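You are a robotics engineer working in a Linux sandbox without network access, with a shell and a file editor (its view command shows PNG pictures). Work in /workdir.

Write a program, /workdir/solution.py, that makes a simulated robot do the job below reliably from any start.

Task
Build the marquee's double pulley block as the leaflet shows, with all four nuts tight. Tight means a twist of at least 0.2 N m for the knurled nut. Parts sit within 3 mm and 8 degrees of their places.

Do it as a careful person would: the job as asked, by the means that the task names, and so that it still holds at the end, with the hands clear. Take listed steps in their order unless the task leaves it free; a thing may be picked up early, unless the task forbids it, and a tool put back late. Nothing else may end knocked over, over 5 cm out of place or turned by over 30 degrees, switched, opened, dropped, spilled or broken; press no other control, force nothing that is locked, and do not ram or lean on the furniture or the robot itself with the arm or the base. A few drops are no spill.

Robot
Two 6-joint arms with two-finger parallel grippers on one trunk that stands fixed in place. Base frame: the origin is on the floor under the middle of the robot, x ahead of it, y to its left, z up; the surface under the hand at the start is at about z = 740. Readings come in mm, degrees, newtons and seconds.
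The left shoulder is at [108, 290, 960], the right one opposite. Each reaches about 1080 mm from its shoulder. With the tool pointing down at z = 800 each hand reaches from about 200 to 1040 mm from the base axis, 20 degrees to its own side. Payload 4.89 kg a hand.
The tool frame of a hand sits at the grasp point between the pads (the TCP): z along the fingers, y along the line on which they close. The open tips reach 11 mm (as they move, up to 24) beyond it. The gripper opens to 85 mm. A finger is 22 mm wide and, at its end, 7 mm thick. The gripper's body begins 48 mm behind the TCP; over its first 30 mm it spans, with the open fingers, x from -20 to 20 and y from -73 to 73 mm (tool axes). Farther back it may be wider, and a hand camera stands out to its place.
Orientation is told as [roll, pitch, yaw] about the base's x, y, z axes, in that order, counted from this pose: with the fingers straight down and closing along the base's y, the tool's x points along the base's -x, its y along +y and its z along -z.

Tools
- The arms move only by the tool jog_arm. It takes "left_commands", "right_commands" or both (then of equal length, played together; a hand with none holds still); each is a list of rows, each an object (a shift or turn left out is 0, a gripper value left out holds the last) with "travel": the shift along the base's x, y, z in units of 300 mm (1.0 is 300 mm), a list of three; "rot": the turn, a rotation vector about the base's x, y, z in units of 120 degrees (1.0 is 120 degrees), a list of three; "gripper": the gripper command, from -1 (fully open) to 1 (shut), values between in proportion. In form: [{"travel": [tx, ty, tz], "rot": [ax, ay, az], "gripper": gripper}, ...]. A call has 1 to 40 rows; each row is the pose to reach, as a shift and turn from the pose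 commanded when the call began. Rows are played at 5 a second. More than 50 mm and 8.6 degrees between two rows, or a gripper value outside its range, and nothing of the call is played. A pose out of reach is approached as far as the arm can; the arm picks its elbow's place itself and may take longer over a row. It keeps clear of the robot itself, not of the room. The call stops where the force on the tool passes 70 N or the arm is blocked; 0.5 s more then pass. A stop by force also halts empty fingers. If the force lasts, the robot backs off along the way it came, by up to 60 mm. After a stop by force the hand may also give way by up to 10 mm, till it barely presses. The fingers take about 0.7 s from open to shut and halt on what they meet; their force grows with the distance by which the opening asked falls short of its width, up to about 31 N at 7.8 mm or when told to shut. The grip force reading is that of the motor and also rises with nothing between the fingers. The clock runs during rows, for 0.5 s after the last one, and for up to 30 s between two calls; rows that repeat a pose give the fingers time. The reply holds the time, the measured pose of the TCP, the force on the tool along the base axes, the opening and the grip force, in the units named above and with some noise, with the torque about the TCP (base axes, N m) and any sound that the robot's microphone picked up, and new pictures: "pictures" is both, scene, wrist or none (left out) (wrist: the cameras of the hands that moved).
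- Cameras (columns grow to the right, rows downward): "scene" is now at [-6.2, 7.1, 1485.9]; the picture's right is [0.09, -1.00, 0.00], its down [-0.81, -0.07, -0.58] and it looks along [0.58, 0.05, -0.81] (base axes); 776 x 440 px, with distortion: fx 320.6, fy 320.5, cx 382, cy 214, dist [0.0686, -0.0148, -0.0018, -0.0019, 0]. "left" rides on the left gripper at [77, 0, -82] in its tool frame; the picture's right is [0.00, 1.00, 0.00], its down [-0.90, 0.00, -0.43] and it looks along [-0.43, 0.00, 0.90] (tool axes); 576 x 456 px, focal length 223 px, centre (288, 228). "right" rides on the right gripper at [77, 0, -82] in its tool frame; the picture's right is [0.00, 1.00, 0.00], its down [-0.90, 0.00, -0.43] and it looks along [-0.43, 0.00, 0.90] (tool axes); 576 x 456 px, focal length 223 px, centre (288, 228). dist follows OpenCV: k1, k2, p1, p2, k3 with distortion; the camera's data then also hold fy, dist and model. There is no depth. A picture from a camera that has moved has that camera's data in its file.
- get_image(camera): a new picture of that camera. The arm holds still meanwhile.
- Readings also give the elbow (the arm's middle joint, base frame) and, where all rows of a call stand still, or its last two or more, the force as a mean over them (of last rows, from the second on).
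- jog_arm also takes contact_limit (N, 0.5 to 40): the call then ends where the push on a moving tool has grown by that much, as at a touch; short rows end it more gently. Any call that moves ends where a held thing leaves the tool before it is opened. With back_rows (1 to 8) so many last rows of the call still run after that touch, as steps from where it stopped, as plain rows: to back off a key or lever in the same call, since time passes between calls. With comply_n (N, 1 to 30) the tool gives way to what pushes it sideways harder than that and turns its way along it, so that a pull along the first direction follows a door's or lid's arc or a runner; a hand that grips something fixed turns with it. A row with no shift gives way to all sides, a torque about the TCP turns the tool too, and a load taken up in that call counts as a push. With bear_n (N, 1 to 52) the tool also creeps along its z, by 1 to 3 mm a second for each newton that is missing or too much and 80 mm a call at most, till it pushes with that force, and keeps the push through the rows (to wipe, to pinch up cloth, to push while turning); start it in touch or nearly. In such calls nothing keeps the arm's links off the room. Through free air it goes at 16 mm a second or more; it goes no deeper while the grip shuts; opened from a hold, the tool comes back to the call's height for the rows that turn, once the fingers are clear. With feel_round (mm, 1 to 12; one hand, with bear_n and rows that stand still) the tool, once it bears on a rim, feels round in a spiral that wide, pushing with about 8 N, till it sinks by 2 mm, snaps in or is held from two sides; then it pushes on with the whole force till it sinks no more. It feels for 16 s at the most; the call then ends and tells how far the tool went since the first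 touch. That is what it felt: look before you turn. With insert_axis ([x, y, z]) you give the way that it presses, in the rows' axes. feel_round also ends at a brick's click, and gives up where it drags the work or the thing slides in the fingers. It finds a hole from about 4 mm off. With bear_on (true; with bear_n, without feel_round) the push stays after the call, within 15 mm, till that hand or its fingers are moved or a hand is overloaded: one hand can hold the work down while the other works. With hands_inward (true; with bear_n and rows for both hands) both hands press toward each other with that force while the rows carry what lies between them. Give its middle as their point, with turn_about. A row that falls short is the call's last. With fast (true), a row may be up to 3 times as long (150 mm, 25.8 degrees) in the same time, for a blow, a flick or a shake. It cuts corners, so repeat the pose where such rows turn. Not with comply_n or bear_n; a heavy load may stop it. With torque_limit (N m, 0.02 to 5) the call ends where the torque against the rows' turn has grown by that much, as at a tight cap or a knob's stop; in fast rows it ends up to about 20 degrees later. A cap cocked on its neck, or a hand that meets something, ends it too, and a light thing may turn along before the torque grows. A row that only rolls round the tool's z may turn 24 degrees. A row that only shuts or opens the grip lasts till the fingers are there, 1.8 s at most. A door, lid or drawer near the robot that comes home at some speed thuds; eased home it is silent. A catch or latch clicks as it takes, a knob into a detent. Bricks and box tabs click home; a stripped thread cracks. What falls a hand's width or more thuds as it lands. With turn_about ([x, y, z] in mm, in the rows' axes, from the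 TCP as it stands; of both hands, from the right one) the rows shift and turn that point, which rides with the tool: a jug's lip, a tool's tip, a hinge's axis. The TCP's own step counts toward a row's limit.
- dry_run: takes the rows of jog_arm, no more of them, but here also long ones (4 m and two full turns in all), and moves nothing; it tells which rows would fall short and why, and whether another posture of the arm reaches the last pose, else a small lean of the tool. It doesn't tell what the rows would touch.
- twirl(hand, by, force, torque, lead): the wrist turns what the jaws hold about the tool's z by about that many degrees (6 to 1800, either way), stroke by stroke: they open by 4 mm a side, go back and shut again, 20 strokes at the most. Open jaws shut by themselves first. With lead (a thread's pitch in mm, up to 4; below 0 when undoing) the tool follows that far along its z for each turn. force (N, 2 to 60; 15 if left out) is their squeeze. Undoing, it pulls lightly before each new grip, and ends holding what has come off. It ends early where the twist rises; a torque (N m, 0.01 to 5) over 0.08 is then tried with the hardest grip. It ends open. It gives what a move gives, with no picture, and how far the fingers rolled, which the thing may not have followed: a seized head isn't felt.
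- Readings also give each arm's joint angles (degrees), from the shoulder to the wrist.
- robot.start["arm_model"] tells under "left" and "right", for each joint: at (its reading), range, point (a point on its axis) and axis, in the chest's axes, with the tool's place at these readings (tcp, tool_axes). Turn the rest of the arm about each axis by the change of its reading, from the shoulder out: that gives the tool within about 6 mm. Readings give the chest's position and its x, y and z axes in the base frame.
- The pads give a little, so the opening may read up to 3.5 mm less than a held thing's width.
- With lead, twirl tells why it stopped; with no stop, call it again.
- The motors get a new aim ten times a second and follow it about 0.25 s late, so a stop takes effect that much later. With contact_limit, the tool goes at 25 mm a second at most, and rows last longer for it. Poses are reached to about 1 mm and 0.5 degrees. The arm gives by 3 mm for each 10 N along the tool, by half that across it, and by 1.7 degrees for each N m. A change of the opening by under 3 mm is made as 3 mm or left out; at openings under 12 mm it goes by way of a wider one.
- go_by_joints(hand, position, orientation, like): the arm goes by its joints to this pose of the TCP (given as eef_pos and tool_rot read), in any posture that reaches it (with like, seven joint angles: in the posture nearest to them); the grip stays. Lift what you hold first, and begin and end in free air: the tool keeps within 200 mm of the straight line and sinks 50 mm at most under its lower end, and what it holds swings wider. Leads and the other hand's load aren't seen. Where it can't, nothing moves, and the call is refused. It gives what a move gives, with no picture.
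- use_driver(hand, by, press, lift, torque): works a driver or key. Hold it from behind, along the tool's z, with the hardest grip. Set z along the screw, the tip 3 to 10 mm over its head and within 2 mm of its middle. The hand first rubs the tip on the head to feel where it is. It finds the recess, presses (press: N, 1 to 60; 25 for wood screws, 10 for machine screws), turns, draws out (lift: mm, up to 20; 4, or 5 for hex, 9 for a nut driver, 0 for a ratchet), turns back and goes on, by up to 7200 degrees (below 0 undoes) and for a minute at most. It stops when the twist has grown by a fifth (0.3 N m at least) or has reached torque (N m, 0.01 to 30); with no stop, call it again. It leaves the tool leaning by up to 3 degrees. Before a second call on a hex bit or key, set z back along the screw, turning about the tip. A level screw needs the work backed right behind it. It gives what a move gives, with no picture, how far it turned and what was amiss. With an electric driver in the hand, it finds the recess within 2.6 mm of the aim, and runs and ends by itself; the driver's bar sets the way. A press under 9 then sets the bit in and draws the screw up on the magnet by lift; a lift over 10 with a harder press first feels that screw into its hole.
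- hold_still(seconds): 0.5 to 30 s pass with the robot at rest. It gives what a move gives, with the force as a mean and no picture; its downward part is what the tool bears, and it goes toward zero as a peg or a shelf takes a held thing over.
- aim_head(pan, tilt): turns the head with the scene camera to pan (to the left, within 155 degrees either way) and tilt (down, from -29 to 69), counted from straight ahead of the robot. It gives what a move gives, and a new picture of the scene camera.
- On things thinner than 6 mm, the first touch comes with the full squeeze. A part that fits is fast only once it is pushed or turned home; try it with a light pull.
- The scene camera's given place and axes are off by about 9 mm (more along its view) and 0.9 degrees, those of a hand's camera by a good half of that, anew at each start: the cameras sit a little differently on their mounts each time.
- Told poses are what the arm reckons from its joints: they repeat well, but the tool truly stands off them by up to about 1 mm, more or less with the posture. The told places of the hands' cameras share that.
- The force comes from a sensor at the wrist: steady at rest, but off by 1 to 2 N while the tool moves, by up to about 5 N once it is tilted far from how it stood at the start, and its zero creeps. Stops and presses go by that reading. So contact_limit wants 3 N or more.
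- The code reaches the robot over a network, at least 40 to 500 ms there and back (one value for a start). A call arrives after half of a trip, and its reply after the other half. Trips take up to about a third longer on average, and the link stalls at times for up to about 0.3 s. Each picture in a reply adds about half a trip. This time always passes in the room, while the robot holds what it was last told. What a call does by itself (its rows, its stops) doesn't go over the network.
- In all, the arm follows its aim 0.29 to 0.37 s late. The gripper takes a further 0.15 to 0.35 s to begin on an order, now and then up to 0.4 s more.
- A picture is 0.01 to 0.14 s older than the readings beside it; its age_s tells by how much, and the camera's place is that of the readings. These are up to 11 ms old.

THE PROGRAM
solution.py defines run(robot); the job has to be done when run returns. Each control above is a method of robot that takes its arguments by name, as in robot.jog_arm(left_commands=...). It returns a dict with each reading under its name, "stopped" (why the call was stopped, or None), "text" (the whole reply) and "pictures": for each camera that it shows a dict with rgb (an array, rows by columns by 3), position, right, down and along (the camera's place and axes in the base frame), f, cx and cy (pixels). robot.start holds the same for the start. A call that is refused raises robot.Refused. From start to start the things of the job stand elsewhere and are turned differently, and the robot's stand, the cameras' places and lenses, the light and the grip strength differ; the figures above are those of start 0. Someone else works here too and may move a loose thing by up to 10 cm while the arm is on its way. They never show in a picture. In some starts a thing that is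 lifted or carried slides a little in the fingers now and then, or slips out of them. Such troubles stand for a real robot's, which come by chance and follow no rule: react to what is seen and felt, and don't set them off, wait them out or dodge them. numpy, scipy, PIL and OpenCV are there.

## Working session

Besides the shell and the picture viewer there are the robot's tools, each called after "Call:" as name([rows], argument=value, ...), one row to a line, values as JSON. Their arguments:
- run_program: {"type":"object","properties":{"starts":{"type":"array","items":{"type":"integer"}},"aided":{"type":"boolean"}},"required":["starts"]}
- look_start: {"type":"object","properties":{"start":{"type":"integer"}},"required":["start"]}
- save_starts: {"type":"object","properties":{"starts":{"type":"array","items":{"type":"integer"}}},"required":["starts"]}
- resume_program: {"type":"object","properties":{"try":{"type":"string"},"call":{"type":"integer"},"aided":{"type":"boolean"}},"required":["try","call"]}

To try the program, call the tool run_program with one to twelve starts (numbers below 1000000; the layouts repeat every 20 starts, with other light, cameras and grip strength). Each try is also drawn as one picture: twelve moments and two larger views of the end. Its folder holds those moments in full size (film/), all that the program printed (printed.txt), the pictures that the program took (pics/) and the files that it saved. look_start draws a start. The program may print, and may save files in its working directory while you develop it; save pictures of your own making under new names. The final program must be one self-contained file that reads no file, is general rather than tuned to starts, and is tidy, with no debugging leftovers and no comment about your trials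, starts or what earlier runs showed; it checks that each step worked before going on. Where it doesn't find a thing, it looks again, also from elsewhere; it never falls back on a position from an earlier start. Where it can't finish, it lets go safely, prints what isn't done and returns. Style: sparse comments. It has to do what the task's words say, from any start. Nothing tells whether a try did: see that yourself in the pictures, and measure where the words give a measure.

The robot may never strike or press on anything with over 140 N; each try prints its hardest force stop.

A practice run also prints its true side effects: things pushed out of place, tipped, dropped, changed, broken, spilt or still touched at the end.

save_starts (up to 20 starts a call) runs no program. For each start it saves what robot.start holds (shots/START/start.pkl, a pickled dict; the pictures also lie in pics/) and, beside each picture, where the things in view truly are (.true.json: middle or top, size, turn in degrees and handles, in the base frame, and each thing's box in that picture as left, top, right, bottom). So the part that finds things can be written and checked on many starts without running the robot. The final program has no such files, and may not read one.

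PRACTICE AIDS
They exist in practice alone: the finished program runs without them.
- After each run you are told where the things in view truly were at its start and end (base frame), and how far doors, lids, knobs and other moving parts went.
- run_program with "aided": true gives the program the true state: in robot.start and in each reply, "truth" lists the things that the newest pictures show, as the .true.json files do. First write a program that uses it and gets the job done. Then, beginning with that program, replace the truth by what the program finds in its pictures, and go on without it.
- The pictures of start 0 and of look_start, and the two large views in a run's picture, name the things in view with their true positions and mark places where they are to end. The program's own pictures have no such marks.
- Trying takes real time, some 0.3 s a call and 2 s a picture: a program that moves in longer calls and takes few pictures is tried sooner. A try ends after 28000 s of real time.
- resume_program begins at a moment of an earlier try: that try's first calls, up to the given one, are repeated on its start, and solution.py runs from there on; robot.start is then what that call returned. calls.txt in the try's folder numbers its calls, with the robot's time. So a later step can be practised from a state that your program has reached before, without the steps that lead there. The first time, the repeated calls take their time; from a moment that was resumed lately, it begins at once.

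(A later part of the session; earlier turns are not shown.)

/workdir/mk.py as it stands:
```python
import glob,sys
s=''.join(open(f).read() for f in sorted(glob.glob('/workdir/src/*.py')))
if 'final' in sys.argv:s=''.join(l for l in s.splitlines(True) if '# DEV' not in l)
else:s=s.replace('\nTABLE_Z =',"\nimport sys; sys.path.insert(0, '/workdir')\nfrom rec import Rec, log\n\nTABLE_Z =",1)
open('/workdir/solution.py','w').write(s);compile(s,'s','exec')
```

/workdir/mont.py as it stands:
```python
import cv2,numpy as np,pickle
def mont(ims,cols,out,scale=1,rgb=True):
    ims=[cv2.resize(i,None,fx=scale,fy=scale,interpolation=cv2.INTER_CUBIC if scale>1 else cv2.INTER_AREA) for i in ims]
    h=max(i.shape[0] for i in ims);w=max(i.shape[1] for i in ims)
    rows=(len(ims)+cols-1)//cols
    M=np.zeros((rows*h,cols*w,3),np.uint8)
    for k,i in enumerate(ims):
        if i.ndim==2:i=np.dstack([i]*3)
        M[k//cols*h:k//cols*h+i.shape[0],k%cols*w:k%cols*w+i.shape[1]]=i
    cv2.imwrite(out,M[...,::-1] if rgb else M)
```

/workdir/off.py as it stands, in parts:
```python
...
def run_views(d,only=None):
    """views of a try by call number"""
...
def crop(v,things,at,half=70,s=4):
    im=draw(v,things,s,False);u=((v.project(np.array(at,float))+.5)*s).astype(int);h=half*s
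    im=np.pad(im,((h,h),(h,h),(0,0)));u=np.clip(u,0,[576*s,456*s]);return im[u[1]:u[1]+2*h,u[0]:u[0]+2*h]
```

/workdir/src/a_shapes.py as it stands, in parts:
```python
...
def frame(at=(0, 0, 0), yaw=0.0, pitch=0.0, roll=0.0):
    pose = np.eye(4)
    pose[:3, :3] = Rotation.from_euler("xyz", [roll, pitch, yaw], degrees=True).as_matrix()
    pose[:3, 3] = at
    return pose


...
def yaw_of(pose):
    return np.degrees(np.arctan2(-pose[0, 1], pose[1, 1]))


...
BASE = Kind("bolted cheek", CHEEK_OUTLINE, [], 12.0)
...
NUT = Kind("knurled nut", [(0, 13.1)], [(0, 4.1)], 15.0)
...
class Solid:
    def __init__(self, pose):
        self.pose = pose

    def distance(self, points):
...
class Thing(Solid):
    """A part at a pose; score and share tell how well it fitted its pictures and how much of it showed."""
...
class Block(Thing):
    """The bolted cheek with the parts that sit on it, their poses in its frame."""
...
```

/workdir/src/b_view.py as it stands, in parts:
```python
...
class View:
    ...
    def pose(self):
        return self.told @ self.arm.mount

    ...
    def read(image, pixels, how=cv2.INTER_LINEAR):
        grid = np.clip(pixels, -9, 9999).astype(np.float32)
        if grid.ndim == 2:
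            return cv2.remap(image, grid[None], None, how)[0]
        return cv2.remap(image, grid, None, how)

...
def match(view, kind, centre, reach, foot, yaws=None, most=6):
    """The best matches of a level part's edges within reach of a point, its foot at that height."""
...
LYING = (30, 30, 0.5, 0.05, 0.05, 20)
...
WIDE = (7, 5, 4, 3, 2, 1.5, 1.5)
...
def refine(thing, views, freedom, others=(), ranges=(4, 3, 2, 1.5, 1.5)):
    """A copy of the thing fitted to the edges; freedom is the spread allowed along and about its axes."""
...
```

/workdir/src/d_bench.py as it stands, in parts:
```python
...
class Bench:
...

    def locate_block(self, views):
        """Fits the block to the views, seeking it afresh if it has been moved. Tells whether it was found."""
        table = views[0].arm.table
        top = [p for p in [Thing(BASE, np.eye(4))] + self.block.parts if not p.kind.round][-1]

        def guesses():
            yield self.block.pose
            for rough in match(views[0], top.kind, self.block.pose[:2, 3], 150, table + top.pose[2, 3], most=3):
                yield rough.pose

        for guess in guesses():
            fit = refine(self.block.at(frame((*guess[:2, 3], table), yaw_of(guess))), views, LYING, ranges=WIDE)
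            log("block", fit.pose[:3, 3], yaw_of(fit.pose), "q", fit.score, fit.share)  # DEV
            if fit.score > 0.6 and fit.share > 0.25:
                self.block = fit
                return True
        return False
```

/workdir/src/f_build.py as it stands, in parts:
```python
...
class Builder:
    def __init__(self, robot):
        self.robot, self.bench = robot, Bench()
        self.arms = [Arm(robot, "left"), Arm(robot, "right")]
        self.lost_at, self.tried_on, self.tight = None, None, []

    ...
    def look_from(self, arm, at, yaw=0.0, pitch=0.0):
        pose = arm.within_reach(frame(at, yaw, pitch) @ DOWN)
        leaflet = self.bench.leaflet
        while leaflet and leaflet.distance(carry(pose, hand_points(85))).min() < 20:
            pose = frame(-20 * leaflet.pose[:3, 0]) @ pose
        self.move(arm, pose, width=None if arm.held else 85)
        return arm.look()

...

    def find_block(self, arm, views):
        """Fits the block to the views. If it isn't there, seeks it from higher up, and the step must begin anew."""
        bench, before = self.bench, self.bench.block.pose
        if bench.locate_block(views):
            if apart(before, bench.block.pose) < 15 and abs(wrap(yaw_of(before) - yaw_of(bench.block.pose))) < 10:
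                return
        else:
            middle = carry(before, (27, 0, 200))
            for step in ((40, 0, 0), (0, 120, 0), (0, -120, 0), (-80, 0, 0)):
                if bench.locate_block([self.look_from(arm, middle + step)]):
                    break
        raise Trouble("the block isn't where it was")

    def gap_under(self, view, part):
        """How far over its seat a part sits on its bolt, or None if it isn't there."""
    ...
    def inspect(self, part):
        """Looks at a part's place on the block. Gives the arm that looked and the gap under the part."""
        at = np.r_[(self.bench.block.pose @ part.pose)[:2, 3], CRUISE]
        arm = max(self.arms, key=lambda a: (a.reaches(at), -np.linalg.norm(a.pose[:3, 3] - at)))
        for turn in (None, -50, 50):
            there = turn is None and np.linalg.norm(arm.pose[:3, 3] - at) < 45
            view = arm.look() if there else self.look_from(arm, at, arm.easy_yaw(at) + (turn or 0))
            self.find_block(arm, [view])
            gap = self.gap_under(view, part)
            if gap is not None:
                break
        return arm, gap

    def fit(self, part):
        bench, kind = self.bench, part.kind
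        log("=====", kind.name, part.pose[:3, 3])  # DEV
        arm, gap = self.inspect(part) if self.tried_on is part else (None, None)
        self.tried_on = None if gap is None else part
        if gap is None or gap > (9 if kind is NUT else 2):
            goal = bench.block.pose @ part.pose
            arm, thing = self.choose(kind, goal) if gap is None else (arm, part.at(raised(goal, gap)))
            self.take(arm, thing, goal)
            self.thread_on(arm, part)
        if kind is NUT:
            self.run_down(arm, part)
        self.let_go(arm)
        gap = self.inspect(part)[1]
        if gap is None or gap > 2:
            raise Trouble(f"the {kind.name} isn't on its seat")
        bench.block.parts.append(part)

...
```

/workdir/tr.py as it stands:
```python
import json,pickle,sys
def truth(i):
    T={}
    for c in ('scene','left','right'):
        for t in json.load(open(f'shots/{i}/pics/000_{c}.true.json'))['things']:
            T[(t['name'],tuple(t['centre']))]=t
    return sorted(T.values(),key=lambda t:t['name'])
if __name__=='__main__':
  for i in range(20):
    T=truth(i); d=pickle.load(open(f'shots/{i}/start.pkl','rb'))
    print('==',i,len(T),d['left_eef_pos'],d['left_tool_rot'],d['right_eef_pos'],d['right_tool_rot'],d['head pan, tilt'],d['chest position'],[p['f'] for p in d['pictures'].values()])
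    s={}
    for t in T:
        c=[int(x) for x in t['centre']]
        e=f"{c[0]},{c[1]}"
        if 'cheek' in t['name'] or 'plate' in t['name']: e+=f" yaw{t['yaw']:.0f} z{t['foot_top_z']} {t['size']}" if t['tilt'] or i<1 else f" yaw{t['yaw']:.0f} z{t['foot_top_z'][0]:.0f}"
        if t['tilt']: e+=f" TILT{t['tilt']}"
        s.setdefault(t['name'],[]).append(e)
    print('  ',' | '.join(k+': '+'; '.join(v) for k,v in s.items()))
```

```bash
cd /workdir; ./lg 011_30 62 125 | cut -c1-200; ./lg 011_21 140 175 | cut -c1-200
```

```text
 #62 144s/236 l 6 0,-0,-5.9 -> 577.9,203.5,858.5 0.2,0.2,-5.3 F -0.2,0.52,0.4 M -0.06,-0.04,0.04 w 15.6 34 
PROBE axle sleeve 77.0 [0. 0.] -0.06 [-0.22 -0.09 -0.09 -0.12 -0. 0.03]
 #63 148s/241 l 15 -0.1,0.1,-61.5 -> 577.8,203.9,797 -0.3,0.1,-5.3 F -0.18,0.43,0.17 M -0.02,-0.07,0 w 15.6 33 
SEAT axle sleeve 0.3
 #64 149s/243 l 3 0,0,0 -> 577.8,203.9,797 -0.3,0.1,-5.3 F -0.23,0.43,0.55 M -0.04,-0.09,0.01 w 24.8 0 
 #65 151s/245 l 5 0,0,73.1 -> 577.6,203.4,869.9 -0.3,0.1,-5.3 F -0.49,0.6,0.14 M -0.11,-0.04,-0.02 w 24.8 0 
 #66 pic left
block [634.49 208.18 739.77] -175.44 q 0.87 0.87
GAP [-0. -0. 0.4 0. 0. -0. ] 0.87 0.77
 #67 153s/247 l 3 0,0,0 -> 577.6,203.4,869.9 -0.3,0.1,-5.3 F -0.14,0.65,-0.23 M -0.13,-0.03,-0.01 w 24.8 0 
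===== large sheave [ 0. 0. 12.]
plans [(7.5, 'left', ([770.8 , 108.1 , 739.82])), (7.5, 'left', ([636.84, 310.06, 739.82]))]
 #68 155s/249 l 5 59.2,106.4,0 -> 636.9,310,869.8 0.2,-0.3,-0.3 F 0.16,0.58,-0.07 M -0.02,-0.04,0.01 w 85.2 0 
 #69 pic left
found large sheave [637.7 310.02 739.82 -0. -0. -0. ] 0.95 1.0
 #70 158s/253 l 5 0.8,-0,-83.7 -> 637.2,310.1,786.1 0.2,0,0 F 0.34,0.47,0.23 M -0.06,-0.02,0.02 w 66.4 0 
 #71 pic left
found large sheave [637.19 309.89 739.82 0. 0. -0. ] 0.98 1.0
 #72 160s/256 l 7 -0.4,-0.1,-24 -> 637.3,310.1,762.6 0.2,0,0 F -0.31,0.2,0.15 M -0.01,-0.06,0.02 w 66.4 0 
 #73 163s/258 l 3 0,0,0 -> 637.3,310.1,762.8 0.1,0,0 F -0.33,0.17,0.26 M 0,-0.03,0.05 w 56.0 33 
 #74 pic left
held [ -0.11 -0.25 -22.98 -0.1 0. -0. ] + [ 0.42 0.51 0.01 0. -0. 0. ] q 0.96 0.82
 #75 166s/262 l 11 -3.1,-102.2,102.3 -> 634,207.8,864.7 -0.2,0,-5.3 F -0.38,0.72,0.18 M -0.14,-0.08,0.02 w 56.0 34 
 #76 168s/265 l 3 0,0,-17 -> 634.1,207.7,848.1 -0.1,0,-5.3 F -0.22,0.36,0.03 M -0.04,-0.06,0.02 w 56.0 33 
 #77 pic left
held [ 0.31 0.27 -22.97 -0.1 -0. 0. ] + [-0.12 -0.2 0.01 -0. -0. -0. ] q 0.94 0.8
block [634.45 208.33 739.61] -175.44 q 0.83 0.54
 #78 170s/268 l 4 0.1,0.4,-5.8 -> 633.9,208.4,841.8 -0.1,0,-5.3 F -0.33,0.55,0.22 M -0.07,-0.07,0.02 w 56.0 34 
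 #79 172s/270 l 6 0.1,-0,-5.9 -> 633.9,208.2,835.9 0.2,0,-5.7 F -0.66,0.47,-0.07 M -0.05,-0.09,0.01 w 56.0 34 
PROBE large sheave 77.0 [0. 0.] -0.29 [ 0.22 -0.04 0.13 -0.06 0.02 0.19]
 #80 175s/274 l 7 0.1,0,-22.8 -> 634.1,208.1,813.5 0.2,0,-5.7 F -0.49,0.21,0.11 M -0.01,-0.08,0 w 56.0 33 
 #81 177s/276 l 7 0,0,-6.1 -> 634.3,208.3,807.3 0.2,0,-5.7 F -0.28,0.55,0.18 M -0.02,-0.05,0.01 w 56.0 34 
PROBE large sheave 48.2 [0. 0.] 0.07 [-0.06 0.06 -0.02 -0.06 0.02 0.19]
 #82 180s/280 l 9 -0,-0,-32.7 -> 634.3,207.9,774.7 0.1,0.1,-5.7 F -0.48,0.44,1.29 M -0.08,-0.01,0.02 w 56.0 33 
SEAT large sheave 0.37
 #83 181s/283 l 3 0,0,0 -> 634.3,207.9,774.6 0.2,0.1,-5.2 F -0.27,0.66,0.62 M -0.09,-0.02,0.02 w 64.8 0 
 #84 184s/284 l 6 0,0,95.4 -> 633.9,207.8,869.9 0.2,0.1,-5.2 F -0.57,0.29,-0.07 M -0.01,-0.07,0 w 64.8 0 
 #85 pic left
block [634.35 208.23 739.52] -175.57 q 0.89 1.0
GAP [ 0.77 -0.13 2.21 0. 0. 0. ] 0.88 0.82
TROUBLE the large sheave isn't on its seat
 #86 185s/286 l 3 0,0,0 -> 634,207.8,869.8 0.2,0.1,-5.2 F -0.38,0.14,-0.23 M 0.01,-0.08,0 w 64.8 0 
===== large sheave [ 0. 0. 12.]
 #87 pic left
block [634.44 208.25 739.51] -175.55 q 0.86 1.0
GAP [ 0.45 -0.08 1.49 0. 0. -0. ] 0.86 0.82
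 #88 187s/289 l 3 0,0,0 -> 634,207.8,869.8 0.2,0.1,-5.2 F -0.38,0.15,-0.23 M -0.01,-0.08,0 w 64.8 0 
 #89 pic left
block [634.49 208.25 739.51] -175.56 q 0.91 1.0
GAP [ 0.51 -0.09 1.55 0. 0. -0. ] 0.86 0.82
 #90 189s/292 l 3 0,0,0.1 -> 634,207.8,869.8 0.2,0.1,-5.2 F -0.37,0.17,-0.18 M 0.01,-0.06,0 w 64.8 0 
===== small sheave [57. 0. 12.]
plans [(6.4, 'left', ([399.01, 188.16, 739.82])), (6.4, 'left', ([762.74, 389.59, 739.82]))]
 #91 192s/294 l 8 128.7,181.7,0 -> 762.9,390.3,870 -0.2,-0.1,9.6 F -0.2,0.62,-0.02 M -0.06,-0.12,0 w 70.8 0 
 #92 pic left
found small sheave [762.9 389.84 739.82 -0. 0. -0. ] 0.93 1.0
 #93 195s/297 l 5 0.1,0.1,-81 -> 763.2,390.1,789.1 -0.2,-0.1,10.1 F 0.21,0.5,0.04 M -0.06,-0.07,0.01 w 49.6 0 
 #94 pic left
found small sheave [762.93 389.48 739.81 0. 0. 0. ] 0.98 1.0
 #95 197s/300 l 7 -0,-0.4,-24 -> 763.1,390,764.5 -0.2,-0.1,10.1 F -0.31,0.66,0.52 M -0.08,-0.06,0.01 w 49.6 0 
 #96 200s/304 l 3 0,0,0 -> 763.1,389.9,764.7 0.1,-0.1,10.1 F -0.48,0.55,0.57 M -0.09,-0.09,0.02 w 40.0 34 
 #97 pic left
held [ -0.28 -0.43 -24.89 -0.11 0.09 -10.1 ] + [-0.23 0.4 -0. -0. 0. 0. ] q 0.94 0.8
 #98 202s/307 l 17 -185,-186,101.6 -> 744.3,370.3,870.4 0.2,-0.3,8.4 F -0.3,0.9,0.2 M -0.11,-0.02,0.01 w 3.2 2 STOP 6 : the held thing left the tool 
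TROUBLE the left hand was stopped on its way (STOP 6 : the held thing left the tool; the commanded pose is now the measured one)
 #99 203s/308 l 3 0,0,0 -> 744.2,370.1,870.1 0.1,-0.2,8.4 F -0.23,0.8,-0.02 M -0.09,-0.03,0 w 0.0 25 
 #100 205s/310 l 3 0,0,0 -> 744.2,370.1,870.1 0.1,-0.2,8.4 F -0.25,0.82,0 M -0.1,-0.03,0 w 10.0 0 
===== small sheave [57. 0. 12.]
 #101 207s/311 l 8 -166.6,-166.4,-0.3 -> 577.4,204,870.2 -0.1,-0.4,-9 F -0.51,0.17,0.08 M -0.09,0.01,0.01 w 84.8 0 
 #102 pic left
block [634.09 208.23 739.86] -175.54 q 0.87 1.0
GAP [-0.12 0.12 4.42 0. 0. -0. ] 0.28 0.78
GAP [-1.39 0.09 17.22 -0. -0. -0. ] 0.42 0.95
 #103 211s/315 l 9 0.1,-0,-0.1 -> 577.6,204.1,870.1 0.1,-0.1,-58.8 F -0.42,0.59,-0.01 M -0.1,-0.05,0.01 w 84.8 0 
 #104 pic left
block [634.31 208.26 739.79] -175.5 q 0.84 0.88
GAP [-0.43 0.5 10.27 -0. -0. -0. ] 0.21 0.8
GAP [-1.03 1.3 15.74 -0. -0. -0. ] 0.37 0.85
 #105 215s/319 l 16 0,-0.1,-0 -> 577.6,204,870.3 0,-0.2,40.9 F -0.16,0.81,0.01 M -0.12,0.01,0.01 w 84.8 0 
 #106 pic left
block [634.33 208.28 739.77] -175.61 q 0.88 1.0
GAP [-0.72 0.08 7.26 -0. -0. -0. ] 0.24 0.77
GAP [-0.96 -0.71 18.45 0. -0. -0. ] 0.52 0.93
plans [(6.4, 'left', ([399.01, 188.16, 739.82]))]
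 #107 219s/322 l 10 -178.6,-15.7,-0.1 -> 399.5,188.3,870.1 0.1,-0.1,-20 F -0.36,0.67,-0.06 M -0.07,-0.01,0 w 70.0 0 
 #108 pic left
found small sheave [399.27 188.06 739.82 -0. 0. 0. ] 0.98 1.0
 #109 222s/328 l 5 0.1,-0.1,-81 -> 399,188,789.2 0.1,0,-20 F 0.01,0.26,0.1 M -0.08,-0.1,0.03 w 50.0 0 
 #110 pic left
found small sheave [399.07 187.94 739.81 -0. 0. 0. ] 0.98 1.0
 #111 225s/331 l 7 -0.1,-0.1,-24.1 -> 398.9,188.1,765.2 0.1,0,-20 F -0.07,0.52,0.55 M -0.08,-0.01,0.03 w 50.0 0 
 #112 227s/333 l 3 0,0,0 -> 399,188.1,765.3 0.1,-0.1,-20 F -0.2,0.56,0.7 M -0.08,-0.01,0.04 w 39.2 34 
 #113 pic left
held [ 0.07 -0.17 -25.49 -0.08 0.12 20. ] + [-0.13 0.37 0. 0. 0. -0. ] q 0.85 0.8
 #114 230s/338 l 13 178.6,15.7,102.1 -> 577.6,203.6,866.8 0.2,-0.1,-5.7 F -0.61,0.44,0.21 M -0.08,-0.11,0.03 w 39.2 33 
 #115 232s/341 l 3 -0,0,-16.9 -> 578,203.9,849.9 0.2,-0.1,-5.7 F 0.05,0.62,0.44 M -0.11,-0.02,0 w 39.2 33 
 #116 pic left
held [ -0.18 0.14 -25.48 -0.08 0.12 20. ] + [-0.05 -0.16 0. -0. -0. -0. ] q 0.85 0.8
block [634.43 208.1 740.13] -175.57 q 0.9 0.54
 #117 234s/344 l 4 0,-0.1,-5.1 -> 577.9,203.8,844.7 0.2,-0.1,-5.7 F -0.24,0.53,0.35 M -0.08,-0.08,0 w 39.2 34 
 #118 236s/346 l 6 -0,-0,-5.9 -> 578,203.8,838.8 0.2,-0.1,-5.7 F -0.33,0.46,0.41 M -0.1,-0.09,0.02 w 39.2 33 
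PROBE small sheave 77.0 [0. 0.] 0.06 [-0.2 0.15 0.23 -0.05 0. 0.1 ]
 #119 238s/349 l 7 -0.1,-0,-22.7 -> 577.6,203.9,816.5 0.2,-0.1,-5.7 F -0.19,0.45,0.21 M -0.04,-0.02,0.01 w 39.2 34 
 #120 241s/352 l 7 0,-0.1,-6 -> 577.8,203.8,810 0.2,-0.1,-5.7 F -0.52,0.41,0.32 M -0.07,-0.08,0.04 w 39.2 33 
PROBE small sheave 48.2 [0. 0.] 0.11 [-0.05 0.13 0.23 -0.05 0. 0.1 ]
 #121 243s/355 l 9 -0,-0,-32.6 -> 578,203.6,777.7 0.2,-0.1,-5.7 F -0.23,0.36,0.58 M -0.04,-0.02,0.03 w 39.2 34 
SEAT small sheave 0.3
 #122 245s/358 l 3 0,0,0 -> 578,203.7,777.7 0.2,-0.1,-5.2 F -0.29,0.22,0.73 M -0.02,-0.03,0.02 w 48.4 0 
 #123 247s/359 l 6 0,0,92.4 -> 577.8,203.6,870.8 0.2,-0.1,-5.2 F -0.85,0.38,0.08 M -0.03,-0.05,0.02 w 48.4 0 
 #124 pic left
block [634.61 208.17 740.07] -175.53 q 0.89 1.0
GAP [-0.11 -0.13 0.37 0. 0. -0. ] 0.89 0.78
===== spacer [-55. 0. 12.]
plans [(5.3, 'left', ([693.09, 86.68, 739.82])), (5.3, 'left', ([415.96, -15.07, 739.82])), (5.3, 'left', ([525.57, 322.89, 739.82])), (5.3, 'left', ([471.57, 402.3 , 739
 #125 250s/362 l 6 115.3,-117,-0.2 -> 693.2,86.3,870 -0.3,0.1,-19.9 F -0.11,-0.04,0.1 M -0.08,-0.11,0.01 w 51.2 0 
 #140 312s/410 l 7 -0,0,-6 -> 563.3,45.9,841 0,-0.1,179.8 F 0.72,-0.44,0.47 M 0.1,0.12,0.02 w 20.0 45 
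PROBE spacer 77.0 [-1. 0.] -0.12 [ 0.12 -0.04 -0.12 -0.07 -0.08 0.1 ]
 #141 316s/416 l 15 -0,-0,-61.5 -> 563,45.6,779 0,-0.1,179.8 F 1.47,-0.97,0.23 M 0.15,0.21,0.02 w 20.0 45 
SEAT spacer 0.45
 #142 318s/417 l 3 0,0,0 -> 563,45.6,779.1 0,-0.1,179.8 F 1.48,-0.92,0.32 M 0.14,0.23,0.02 w 29.1 0 
 #143 320s/419 l 6 0,0,90.8 -> 562.9,45.6,869.9 0,-0.1,179.8 F 0.97,-0.22,0.56 M 0.02,0.18,0.01 w 29.6 0 
 #144 pic left
block [672.3 46.03 740.34] -179.95 q 0.75 0.78
GAP [ 0. 0. 2.11 -0. 0. 0. ] 0.6 0.78
GAP [ 0. 0. 7.85 0. -0. -0. ] 0.4 0.78
 #145 324s/423 l 16 0.6,0.3,0 -> 563.4,46.3,869.7 0.1,0,-74.2 F 0.82,-0.17,0.39 M 0.02,0.15,0.01 w 85.3 0 
 #146 pic left
block [671.55 46.44 740.22] -179.84 q 0.84 0.99
GAP [ 0. 0. -0.99 -0. 0. 0. ] 0.53 0.78
GAP [ 0. -0. 8.49 0. -0. -0. ] 0.49 0.78
 #147 329s/428 l 16 0.1,-0.1,0.1 -> 563.4,46.2,869.6 0,0,25.7 F 1.02,-0.25,0.18 M 0.02,0.14,0.02 w 85.3 0 
 #148 pic left
block [671.5 46.14 740.33] -179.77 q 0.8 0.99
GAP [-0. 0. -1.56 -0. -0. -0. ] 0.71 0.8
 #149 331s/430 l 3 0,0,0.1 -> 563.4,46.2,869.7 0,0,25.7 F 1.01,-0.04,0.16 M 0.01,0.15,0.02 w 85.3 0 
===== eye plate [ 0. 0. 28.7]
plans [(6.2, 'right', ([ 724.53, -289.6 , 756.31]))]
 #150 335s/433 l 15 -163.5,473.9,150.1 -> 399.7,520,1020.3 0,0,0 F 0.23,0.3,0.68 M 0.07,0.13,0.01 w 85.3 0 
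 #151 339s/436 r 14 323.9,230.4,-150 -> 723.9,-289.4,869.5 -0.2,0,86.7 F 0.21,0.03,-0.33 M 0.06,-0.09,-0.01 w 85.3 0 
 #152 pic right
found eye plate [ 726.59 -290.06 755.48 0.28 0.26 -94.38] 1.0 1.0
 #153 342s/439 r 5 2.7,-0.7,-77.9 -> 726.4,-290.7,791.8 -0.2,-0.5,85.6 F 0.3,-0.09,0.31 M 0.03,0,0 w 72.3 0 
 #154 pic right
found eye plate [ 726.54 -290.26 755.51 0.53 0.01 -94.34] 0.96 0.94
 #155 344s/442 r 7 -0.1,0,-23.9 -> 726.5,-290.6,768.1 -0.2,-0.5,85.6 F -0.29,0.25,0.65 M -0.06,-0.04,-0.01 w 72.3 0 
 #156 346s/444 r 3 0,0,0 -> 726.7,-290.6,768.4 -0.3,-0.5,85.6 F -0.35,0.25,0.71 M -0.01,-0.02,0 w 61.6 45 
 #157 pic right
held [ 0.21 0.25 -12.89 -0.23 -0.02 -179.94] + [-0.06 -0.02 0.28 -0.69 0.1 -0. ] q 0.91 0.72
 #158 352s/450 r 22 -55.5,406.5,86 -> 671.4,116.3,854.3 -0.8,-0.1,0 F -0.22,0.22,-2.63 M -0.07,-0.09,0 w 61.6 45 
 #159 353s/451 r 3 -0.1,-0.1,-13 -> 671.5,116.3,841.3 -0.8,-0.1,-0.1 F -0.36,0.08,-2.87 M -0.01,-0.11,0.02 w 61.6 44 
 #160 pic right
 #161 356s/455 r 8 0.3,-140.1,1.6 -> 671.2,-24.3,842.3 -0.8,-0.1,-0.1 F -0.15,-0.32,-3.29 M -0.03,0,-0.01 w 61.6 45 
 #162 pic right
held [ 0.27 0.27 -12.62 -0.07 1.06 -179.94] + [-0.16 -0.03 -0.42 0.11 -0.32 -0.02] [-0.32 -0.08 -0.4 1.08 -0.31 0.01] q 0.87 0.82 0.74
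block [671.17 46.58 739.59] -179.88 q 0.77 0.76
 #163 359s/460 r 7 -0.9,70.2,-10.6 -> 670.4,45.8,832.2 0.3,-0.3,-0.1 F -0.53,0.24,-2.97 M -0.05,-0.1,-0.03 w 61.6 44 
 #164 361s/462 r 7 0,0.1,-6 -> 670.4,45.8,826.1 0.3,-0.2,-0.1 F -0.37,-0.38,-2.69 M 0.05,-0.05,0.01 w 61.6 45 
PROBE eye plate 77.0 [0. 0.] 0.28 [ 0.09 -0.26 0. 0.07 0.11 0.1 ]
 #165 364s/465 r 7 0,0.1,-22.8 -> 671,46,802.8 0.3,-0.3,-0.1 F 0.24,0.2,-2.76 M -0.05,0.06,0 w 61.6 44 
 #166 366s/467 r 6 -0.1,0,-5.9 -> 670.3,46.2,797.2 0.3,-0.3,-0.1 F 0.08,0.21,-2.42 M -0.04,-0.03,0.01 w 61.6 44 
PROBE eye plate 48.2 [0. 0.] 0.34 [0.16 0.05 0.08 0.07 0.03 0.1 ]
 #167 368s/472 r 6 0,-0,-16 -> 670.4,46.1,781.3 0.3,-0.3,-0.1 F 0.21,-0.16,-2.34 M 0,-0.05,-0.02 w 61.6 44 
SEAT eye plate 0.11
 #168 370s/475 r 3 0,0,0 -> 670.4,46.1,781.3 0.3,-0.3,0.4 F 0.04,-0.15,-0.53 M -0.01,-0.01,-0.02 w 70.7 0 
 #169 372s/477 r 5 0,0,88.7 -> 670.4,46.3,870.1 0.3,-0.3,0.4 F -0.26,0.32,-0.27 M -0.06,-0.01,-0.01 w 70.7 0 
 #170 pic right
block [670.75 46.6 740.14] -179.83 q 0.36 1.0
block [664.63 53.48 739.95] -175.74 q 0.25 1.0
block [615.88 41.55 739.59] -4.8 q 0.24 1.0
block [735.23 49.69 740.19] 175.05 q 0.24 1.0
 #171 374s/480 r 4 13.8,0.4,69.6 -> 684.2,47,939.8 0.3,0.2,-0.1 F 0.05,0.13,-0.23 M -0.05,0.05,-0.02 w 84.8 0 
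 #172 pic right
block [670.24 46.92 740.93] -179.97 q 0.41 1.0
block [718.33 47.3 739.75] 174.46 q 0.28 1.0
block [612.64 48.33 739.95] 8.08 q 0.29 1.0
block [821.34 0.11 739.98] 75.53 q 0.25 0.96
 #173 377s/483 r 5 -40,119.9,-0.1 -> 643.8,166.9,939.8 0.3,0.2,-0.1 F -0.32,0.05,0.13 M 0.09,-0.01,0 w 84.8 0 
 #174 pic right
block [671.17 46.72 739.79] -179.67 q 0.48 0.95
block [627.9 34.13 739.76] -2.87 q 0.2 0.94
block [727.94 43.35 739.98] 176.83 q 0.38 0.72
block [525.58 -94.32 739.91] 178.38 q 0.36 0.31
 #175 380s/486 r 8 0.1,-240.1,-0.1 -> 644.3,-73.5,939.3 -0.1,0.1,-0.1 F -0.29,-0.3,-0.17 M -0.08,-0.03,-0.01 w 84.8 0 
```

```bash
cd /workdir; cp -r src src_bak1; python - <<'E'
from off import *
V=run_views('011_37',[66,68,72,130,132])
ims=[crop(V[n],[],(824,219,748),45,4) for n in V]
ims.append(cv2.resize(cv2.imread('runs/011_start37/pics/000_scene.png')[...,::-1],(360,360)))
mont(ims,3,'/tmp/a.png')
E
ls runs/011_start37/film; python - <<'E'
import pickle,glob,numpy as np
f=sorted(glob.glob('/workdir/shots/*/start.pkl'))[0]
d=pickle.load(open(f,'rb'));print(d['arm_model']['left'])
E
```

```text
00_0s.png
01_41s.png
02_67s.png
03_120s.png
04_178s.png
05_227s.png
06_315s.png
07_393s.png
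08_546s.png
09_755s.png
10_841s.png
11_965s.png
{'at': [-20.25, 4.86, 0.0, 92.54, 97.34, 89.95, -20.14], 'range': [[-170.0, 170.0], [-95.0, 112.0], [0.0, 0.0], [2.0, 164.0], [-66.0, 273.0], [-170.0, 170.0], [-175.0, 175.0]], 'point': [[60.0, 420.0, 0.0], [107.8, 290.5, 0.0], [107.8, 290.5, 0.0], [96.2, 425.9, 423.5], [460.9, 560.4, 373.0], [504.9, 441.3, 373.0], [598.6, 475.8, 272.8]], 'axis': [[0.0, 0.0, -1.0], [-0.3461, 0.9382, 0.0], [0.0, 0.0, 0.0], [-0.3461, 0.9382, 0.0], [0.3461, -0.9382, 0.0], [0.9382, 0.3461, -0.0011], [0.0007, 0.0013, 1.0]], 'slides': [False, False, False, False, False, False, False], 'tcp': [598.5, 475.6, 130.8], 'tool_axes': [[-1.0, -0.002, 0.0007], [-0.002, 1.0, -0.0013], [-0.0007, -0.0013, -1.0]]}
```

View /tmp/a.png

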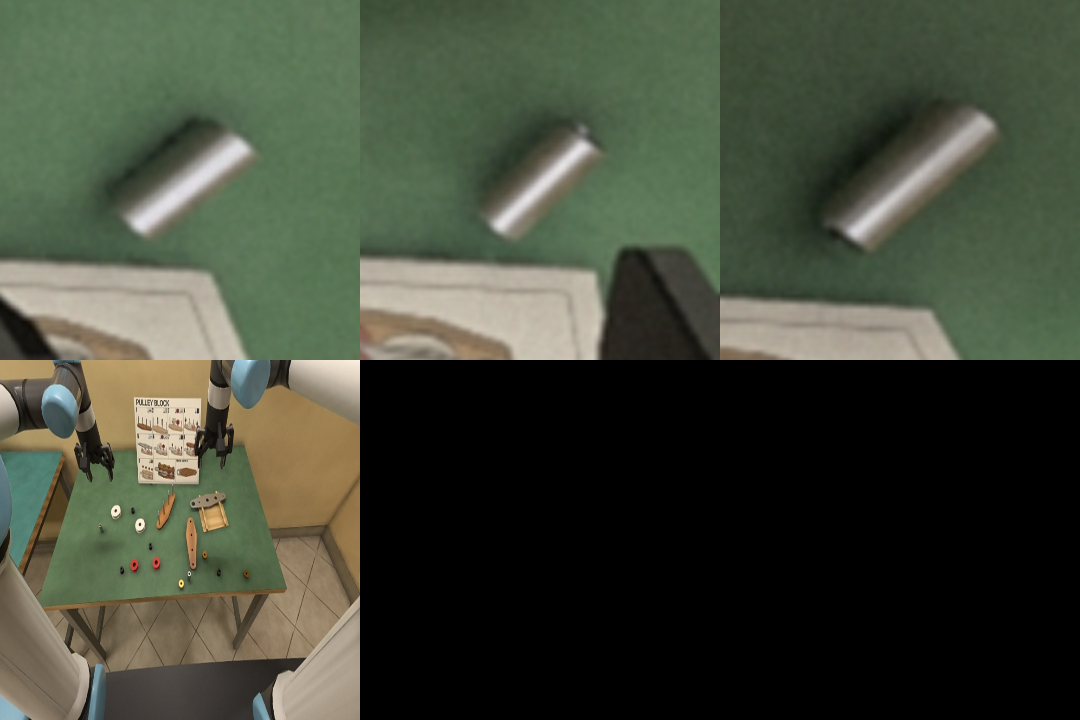

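View /workdir/runs/011_start37/pics/000_scene.png

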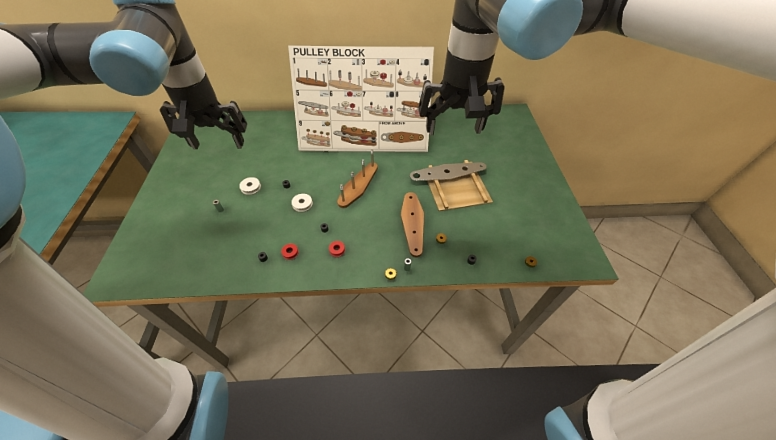

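```bash
cd /workdir; python - <<'E'
import glob,re,numpy as np
for r in sorted(glob.glob('runs/011_*')+glob.glob('runs/008_*')):
    L=open(r+'/log.txt').read().split('\n');out=[];k=0;seat=[];pr=[]
    for l in L:
        if l.startswith('====='):k=0;
        if l.startswith('held'):
            k+=1
            if k==2:
                v=np.array(re.findall(r'\[([^\]]*)\]',l)[1].split(),float);out.append(round(float(np.linalg.norm(v[:3])),1))
        if l.startswith('SEAT'):seat.append(round(float(l.split()[-1]),1))
        if l.startswith('PROBE'):pr.append(round(float(l.split(']')[1].split()[0])))
    print(r[5:],out,seat,''.join('X' if p>3.5 else '.' for p in pr))
E
grep -h "^GAP" runs/011_start{21,24,26,28,33,35}/log.txt | awk '{print $(NF-1)}' | sort -n | tr '\n' ' '
```

```text
0.4 0.49 0.53 0.6 0.65 0.71 0.75 0.75 0.78 0.79 0.79 0.8 0.81 0.83 0.83 0.83 0.83 0.85 0.85 0.87 0.89 0.89 0.89 0.89 0.9 0.9 0.9 0.91 0.91 0.91 0.91 0.91 0.91 0.91 0.91 0.96 0.96 0.96 0.98 1.0 Traceback (most recent call last):
  File "<stdin>", line 11, in <module>
IndexError: list index out of range
```

```bash
cd /workdir; cat > st.py <<'E'
# per run: in-hand shifts, seat errors, probes, troubles
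import glob,re,sys,numpy as np
for r in sorted(glob.glob('runs/'+sys.argv[1]+'_*')):
    L=open(r+'/log.txt').read().split('\n');out=[];k=0;seat=[];pr=[];tr=[];n=0;t=''
    for l in L:
        if l.startswith('  #'):
            n=l.split()[0];t=l.split()[1] if 's/' in l.split()[1] else t
        if l.startswith('====='):k=0;
        if l.startswith('held'):
            k+=1
            if k==2:
                v=np.array(re.findall(r'\[([^\]]*)\]',l)[1].split(),float);out.append(round(float(np.linalg.norm(v[:3])),1))
        if l.startswith('SEAT'):seat.append(round(float(l.split()[-1]),1))
        if l.startswith('PROBE'):pr.append(round(float(l.split(']')[1].split()[0])))
        if l.startswith('TROUBLE'):tr.append(n+l[7:70])
    print(r[5:],n,t,'shift',max(out+[0]),'seat',max(seat+[0]),''.join('X' if p>3.5 else '.' for p in pr),*['\n   '+x for x in tr[:8]])
E
python st.py 011 | grep -v "block isn"
```

```text
011_start21 #249 485s/610 shift 0.8 seat 0.7 .......X... 
   #124 the spacer is no longer where it was seen 
011_start24 #233 390s/555 shift 0.6 seat 1.0 .......... 
011_start26 #245 524s/633 shift 0.5 seat 0.7 ......X.... 
   #68 the large sheave is no longer where it was seen 
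011_start28 #240 412s/580 shift 1.0 seat 1.1 .....XX..... 
011_start30 #259 465s/624 shift 0.4 seat 0.8 .......... 
   #85 the large sheave isn't on its seat 
   #98 the left hand was stopped on its way (stopped in row 6 (left h 
011_start33 #281 466s/637 shift 0.5 seat 0.7 .......... 
011_start35 #242 398s/550 shift 2.5 seat 1.0 .......... 
   #86 the small sheave is no longer where it was seen 
011_start37 #510 964s/1206 shift 0.1 seat 0.6 . 
   #56 the axle sleeve doesn't sit in the fingers as it should 
   #149 no axle sleeve is to be seen 
   #209 no axle sleeve is to be seen 
   #269 no axle sleeve is to be seen 
   #329 no axle sleeve is to be seen 
   #389 no axle sleeve is to be seen 
   #449 no axle sleeve is to be seen 
   #509 no axle sleeve is to be seen
```

```bash
cd /workdir; for s in 21 24 26 28 30 33 35; do grep -A14 "^===== eye" runs/011_start$s/log.txt | grep -m1 "^held"; grep "^held.*\] \[" runs/011_start$s/log.txt; done; ./lg 011_28 | grep -B12 -A12 -m1 "PROBE.*\] [4-9]\.\|PROBE.*\] [1-9][0-9]\." | cut -c1-150
```

```text
held [   0.21    0.25  -12.89   -0.23   -0.02 -179.94] + [-0.06 -0.02  0.28 -0.69  0.1  -0.  ] q 0.91 0.72
held [   0.27    0.27  -12.62   -0.07    1.06 -179.94] + [-0.16 -0.03 -0.42  0.11 -0.32 -0.02] [-0.32 -0.08 -0.4   1.08 -0.31  0.01] q 0.87 0.82 0.74
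held [  -0.06    0.01  -12.51   -0.12    0.01 -179.96] + [-0.56 -0.21 -0.04 -0.03 -0.21  0.02] q 0.9 0.74
held [   0.51    0.22  -12.55   -0.44    0.06 -179.94] + [-0.2   0.05 -0.02 -0.02  0.15  0.02] [-0.27  0.04  0.07 -0.06  0.08 -0.  ] q 0.84 0.85 0.74
held [ -0.14  -0.05 -12.65   0.19  -0.   179.99] + [ 0.03  0.03  0.24 -0.08 -0.15 -0.01] q 0.92 0.75
held [ -0.17  -0.08 -12.41   0.43  -0.13 179.99] + [-0.42 -0.19 -0.26 -0.82 -0.07  0.  ] [-0.2  -0.19 -0.26 -0.76  0.12 -0.07] q 0.88 0.87 0.78
held [ -0.07  -0.29 -13.31   0.26  -0.21  -0.  ] + [-0.05  0.47  0.25 -0.23 -0.1  -0.02] q 0.89 0.75
held [ -0.13   0.18 -13.05   0.04  -0.31  -0.03] + [-0.21  0.02 -0.16 -1.72 -0.05 -0.03] [ 0.07 -0.21 -0.09  0.47  0.24  0.01] q 0.9 0.79 0.75
held [  -0.02    0.28  -13.04    0.07    0.29 -179.97] + [-0.57  0.1   0.26  0.07 -0.08 -0.01] q 0.93 0.76
held [   0.55    0.18  -12.78   -0.05    0.18 -179.98] + [ 0.39  0.07  0.08 -0.78 -0.13 -0.1 ] [ 0.   -0.13 -0.13  0.06 -0.17 -0.06] q 0.89 0.84 0.79
held [ -0.04  -0.18 -12.86   0.14  -0.03  -0.1 ] + [ 0.31  0.25  0.   -0.47  0.03  0.01] q 0.86 0.85
held [  0.27   0.07 -12.86  -0.33   0.    -0.09] + [ 0.11  0.2  -0.35  0.3   0.09 -0.04] [ 0.07  0.29 -0.42  0.3   0.06 -0.04] q 0.8 0.82 0.87
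held [  -0.07    0.01  -13.16   -0.05   -0.18 -179.98] + [ 0.05  0.13  0.23 -0.2   0.09 -0.  ] q 0.91 0.65
held [  -0.11   -0.12  -12.93    0.08    0.14 -179.98] + [ 2.19  0.08 -1.29  2.48  1.04  0.46] [ 1.44 -0.31 -3.62  0.97  2.82 -0.2 ] q 0.63 0.82 0.66
 #88 pic left
held [ 0.24 0.18 -25.45 0.2 0.05 -30.2 ] + [-0.34 0.16 0. 0. 0. -0. ] q 0.94 0.8
 #89 183s/289 l 19 -86.6,-312.3,102.1 -> 446.1,235.3,866.7 -0.3,0.1,-54 F 0.37,0.16,-0.08 M -0.03,0.12,0 w 40.0 29 
 #90 184s/290 l 3 0,-0.1,-16.9 -> 446.3,235.2,850.5 -0.2,0.1,-54 F 0.55,-0.32,-0.21 M 0.08,0.04,0.01 w 40.0 29 
 #91 pic left
held [ 0.03 0.49 -25.44 0.2 0.05 -30.2 ] + [-0.27 -0.6 0.01 0. -0. -0. ] q 0.88 0.8
block [451.38 292.37 739.59] -94.32 q 0.86 0.77
 #92 186s/294 l 4 1.1,0,-5.7 -> 447.1,235.6,844.5 -0.3,0.1,-54 F 0.37,0.07,0.32 M -0.03,0.01,0.01 w 40.0 28 
 #93 188s/296 l 6 0.1,-0.1,-6 -> 447.5,235.6,838.4 -0.3,0.1,-54 F 0.04,-0.27,0.64 M 0.05,-0.04,0.01 w 40.0 29 
PROBE small sheave 77.0 [0. 0.] 0.32 [ 0.23 0.28 0.1 0.07 0.08 -0.09]
 #94 190s/298 l 7 -0,-0.1,-22.8 -> 447.9,234.8,815.9 -0.3,0.1,-54 F 0.67,0.2,0.54 M -0.03,-0.01,0.01 w 40.0 29 
 #95 192s/301 l 7 -0.1,0.1,-6 -> 448.1,234.9,813.5 -0.3,0.2,-54 F -1.84,0.83,11.18 M -0.02,0.16,0.01 w 40.0 29 
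PROBE small sheave 48.2 [0. 0.] 10.64 [-0.6 0.44 -3.76 0.1 0.2 -0.12]
 #96 194s/303 l 5 0.6,-0.8,6 -> 448.5,234.6,815.5 -0.3,0.1,-54 F 0.21,0.21,0.51 M -0.02,0.02,-0.01 w 40.0 29 
 #97 196s/307 l 6 -0.1,-0.1,-5.9 -> 448.7,234.6,813.6 -0.3,0.1,-54 F -2.28,0.86,11.33 M 0.02,0.09,0.01 w 40.0 29 
PROBE small sheave 48.2 [-1. 0.] 10.79 [-0.2 0.75 -3.87 0.1 0.1 -0.12]
 #98 198s/310 l 5 -1.2,1.6,6 -> 446.9,235.8,815.7 -0.3,0.1,-54 F -0.01,0.22,0.06 M -0.01,0.03,0 w 40.0 29 
 #99 200s/313 l 6 -0,0,-6 -> 447,235.8,809.4 0,-0.1,-54.4 F 0.17,-0.45,0.69 M 0.03,0.02,0.02 w 40.0 28 
PROBE small sheave 48.2 [1. 0.] 0.15 [-0.17 0.07 0.25 -0.15 -0.07 0.21]
 #100 202s/316 l 9 -0.1,0,-32.6 -> 447,235.8,777.4 0.1,-0.1,-54.4 F 0.6,0.15,0.48 M 0.01,0.05,0.02 w 40.0 28 
SEAT small sheave 0.44
 #101 204s/317 l 3 0,0,0 -> 447,235.8,777.4 0.1,-0.1,-54.4 F 0.46,0.16,0.65 M 0,0.06,0.02 w 49.6 0 
 #102 206s/318 l 6 0,0,92.8 -> 446.7,235.5,870.1 0.1,-0.1,-54.4 F -0.74,0.04,0.32 M 0,-0.08,0 w 49.6 0 
 #103 pic left
block [451.16 292.16 739.42] -94.31 q 0.86 0.94
```

```bash
cd /workdir; python - <<'E'
import re
def sub(f,a,b):
    s=open(f).read();assert s.count(a)==1,(f,a,s.count(a));open(f,'w').write(s.replace(a,b))
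s=open('src/d_bench.py').read()
i=s.index('    def locate_block')
s=s[:i]+'''    def locate_block(self, views, maybe=None):
        """Fits the block to the views, seeking it afresh if it has been moved. Tells whether it was found.

        maybe is a part that may already be on it."""
        table, stacks = views[0].arm.table, [self.block.parts]
        if maybe and not maybe.kind.round:
            stacks.insert(0, self.block.parts + [maybe])

        def guesses():
            for parts in stacks:
                yield self.block.pose, parts
            for parts in stacks:
                top = [p for p in [Thing(BASE, np.eye(4))] + parts if not p.kind.round][-1]
                for rough in match(views[0], top.kind, self.block.pose[:2, 3], 150, table + top.pose[2, 3], most=3):
                    yield rough.pose, parts

        for guess, parts in guesses():
            fit = refine(Block(frame((*guess[:2, 3], table), yaw_of(guess)), parts), views, LYING, ranges=WIDE)
            log("block", fit.pose[:3, 3], yaw_of(fit.pose), "q", fit.score, fit.share)  # DEV
            if fit.score > 0.6 and fit.share > 0.25:
                self.block.pose = fit.pose
                return True
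        return False


'''
open('src/d_bench.py','w').write(s)
sub('src/a_shapes.py','''    def __init__(self, pose):
        super().__init__(BASE, pose)
        self.parts = []''','''    def __init__(self, pose, parts=()):
        super().__init__(BASE, pose)
        self.parts = list(parts)''')
f='src/f_build.py'
sub(f,'def find_block(self, arm, views):','def find_block(self, arm, views, maybe=None):')
sub(f,'if bench.locate_block(views):','if bench.locate_block(views, maybe):')
sub(f,'if bench.locate_block([self.look_from(arm, middle + step)]):','if bench.locate_block([self.look_from(arm, middle + step)], maybe):')
sub(f,'''            self.find_block(arm, [view])
            gap = self.gap_under(view, part)''','''            self.find_block(arm, [view], part)
            gap = self.gap_under(view, part)''')
sub(f,'gap > (9 if kind is NUT else 2)','gap > (9 if kind is NUT else 3.5)')
sub(f,'if gap is None or gap > 2:','if gap is None or gap > 3.5:')
E
python mk.py
```

```text
(no output)
```

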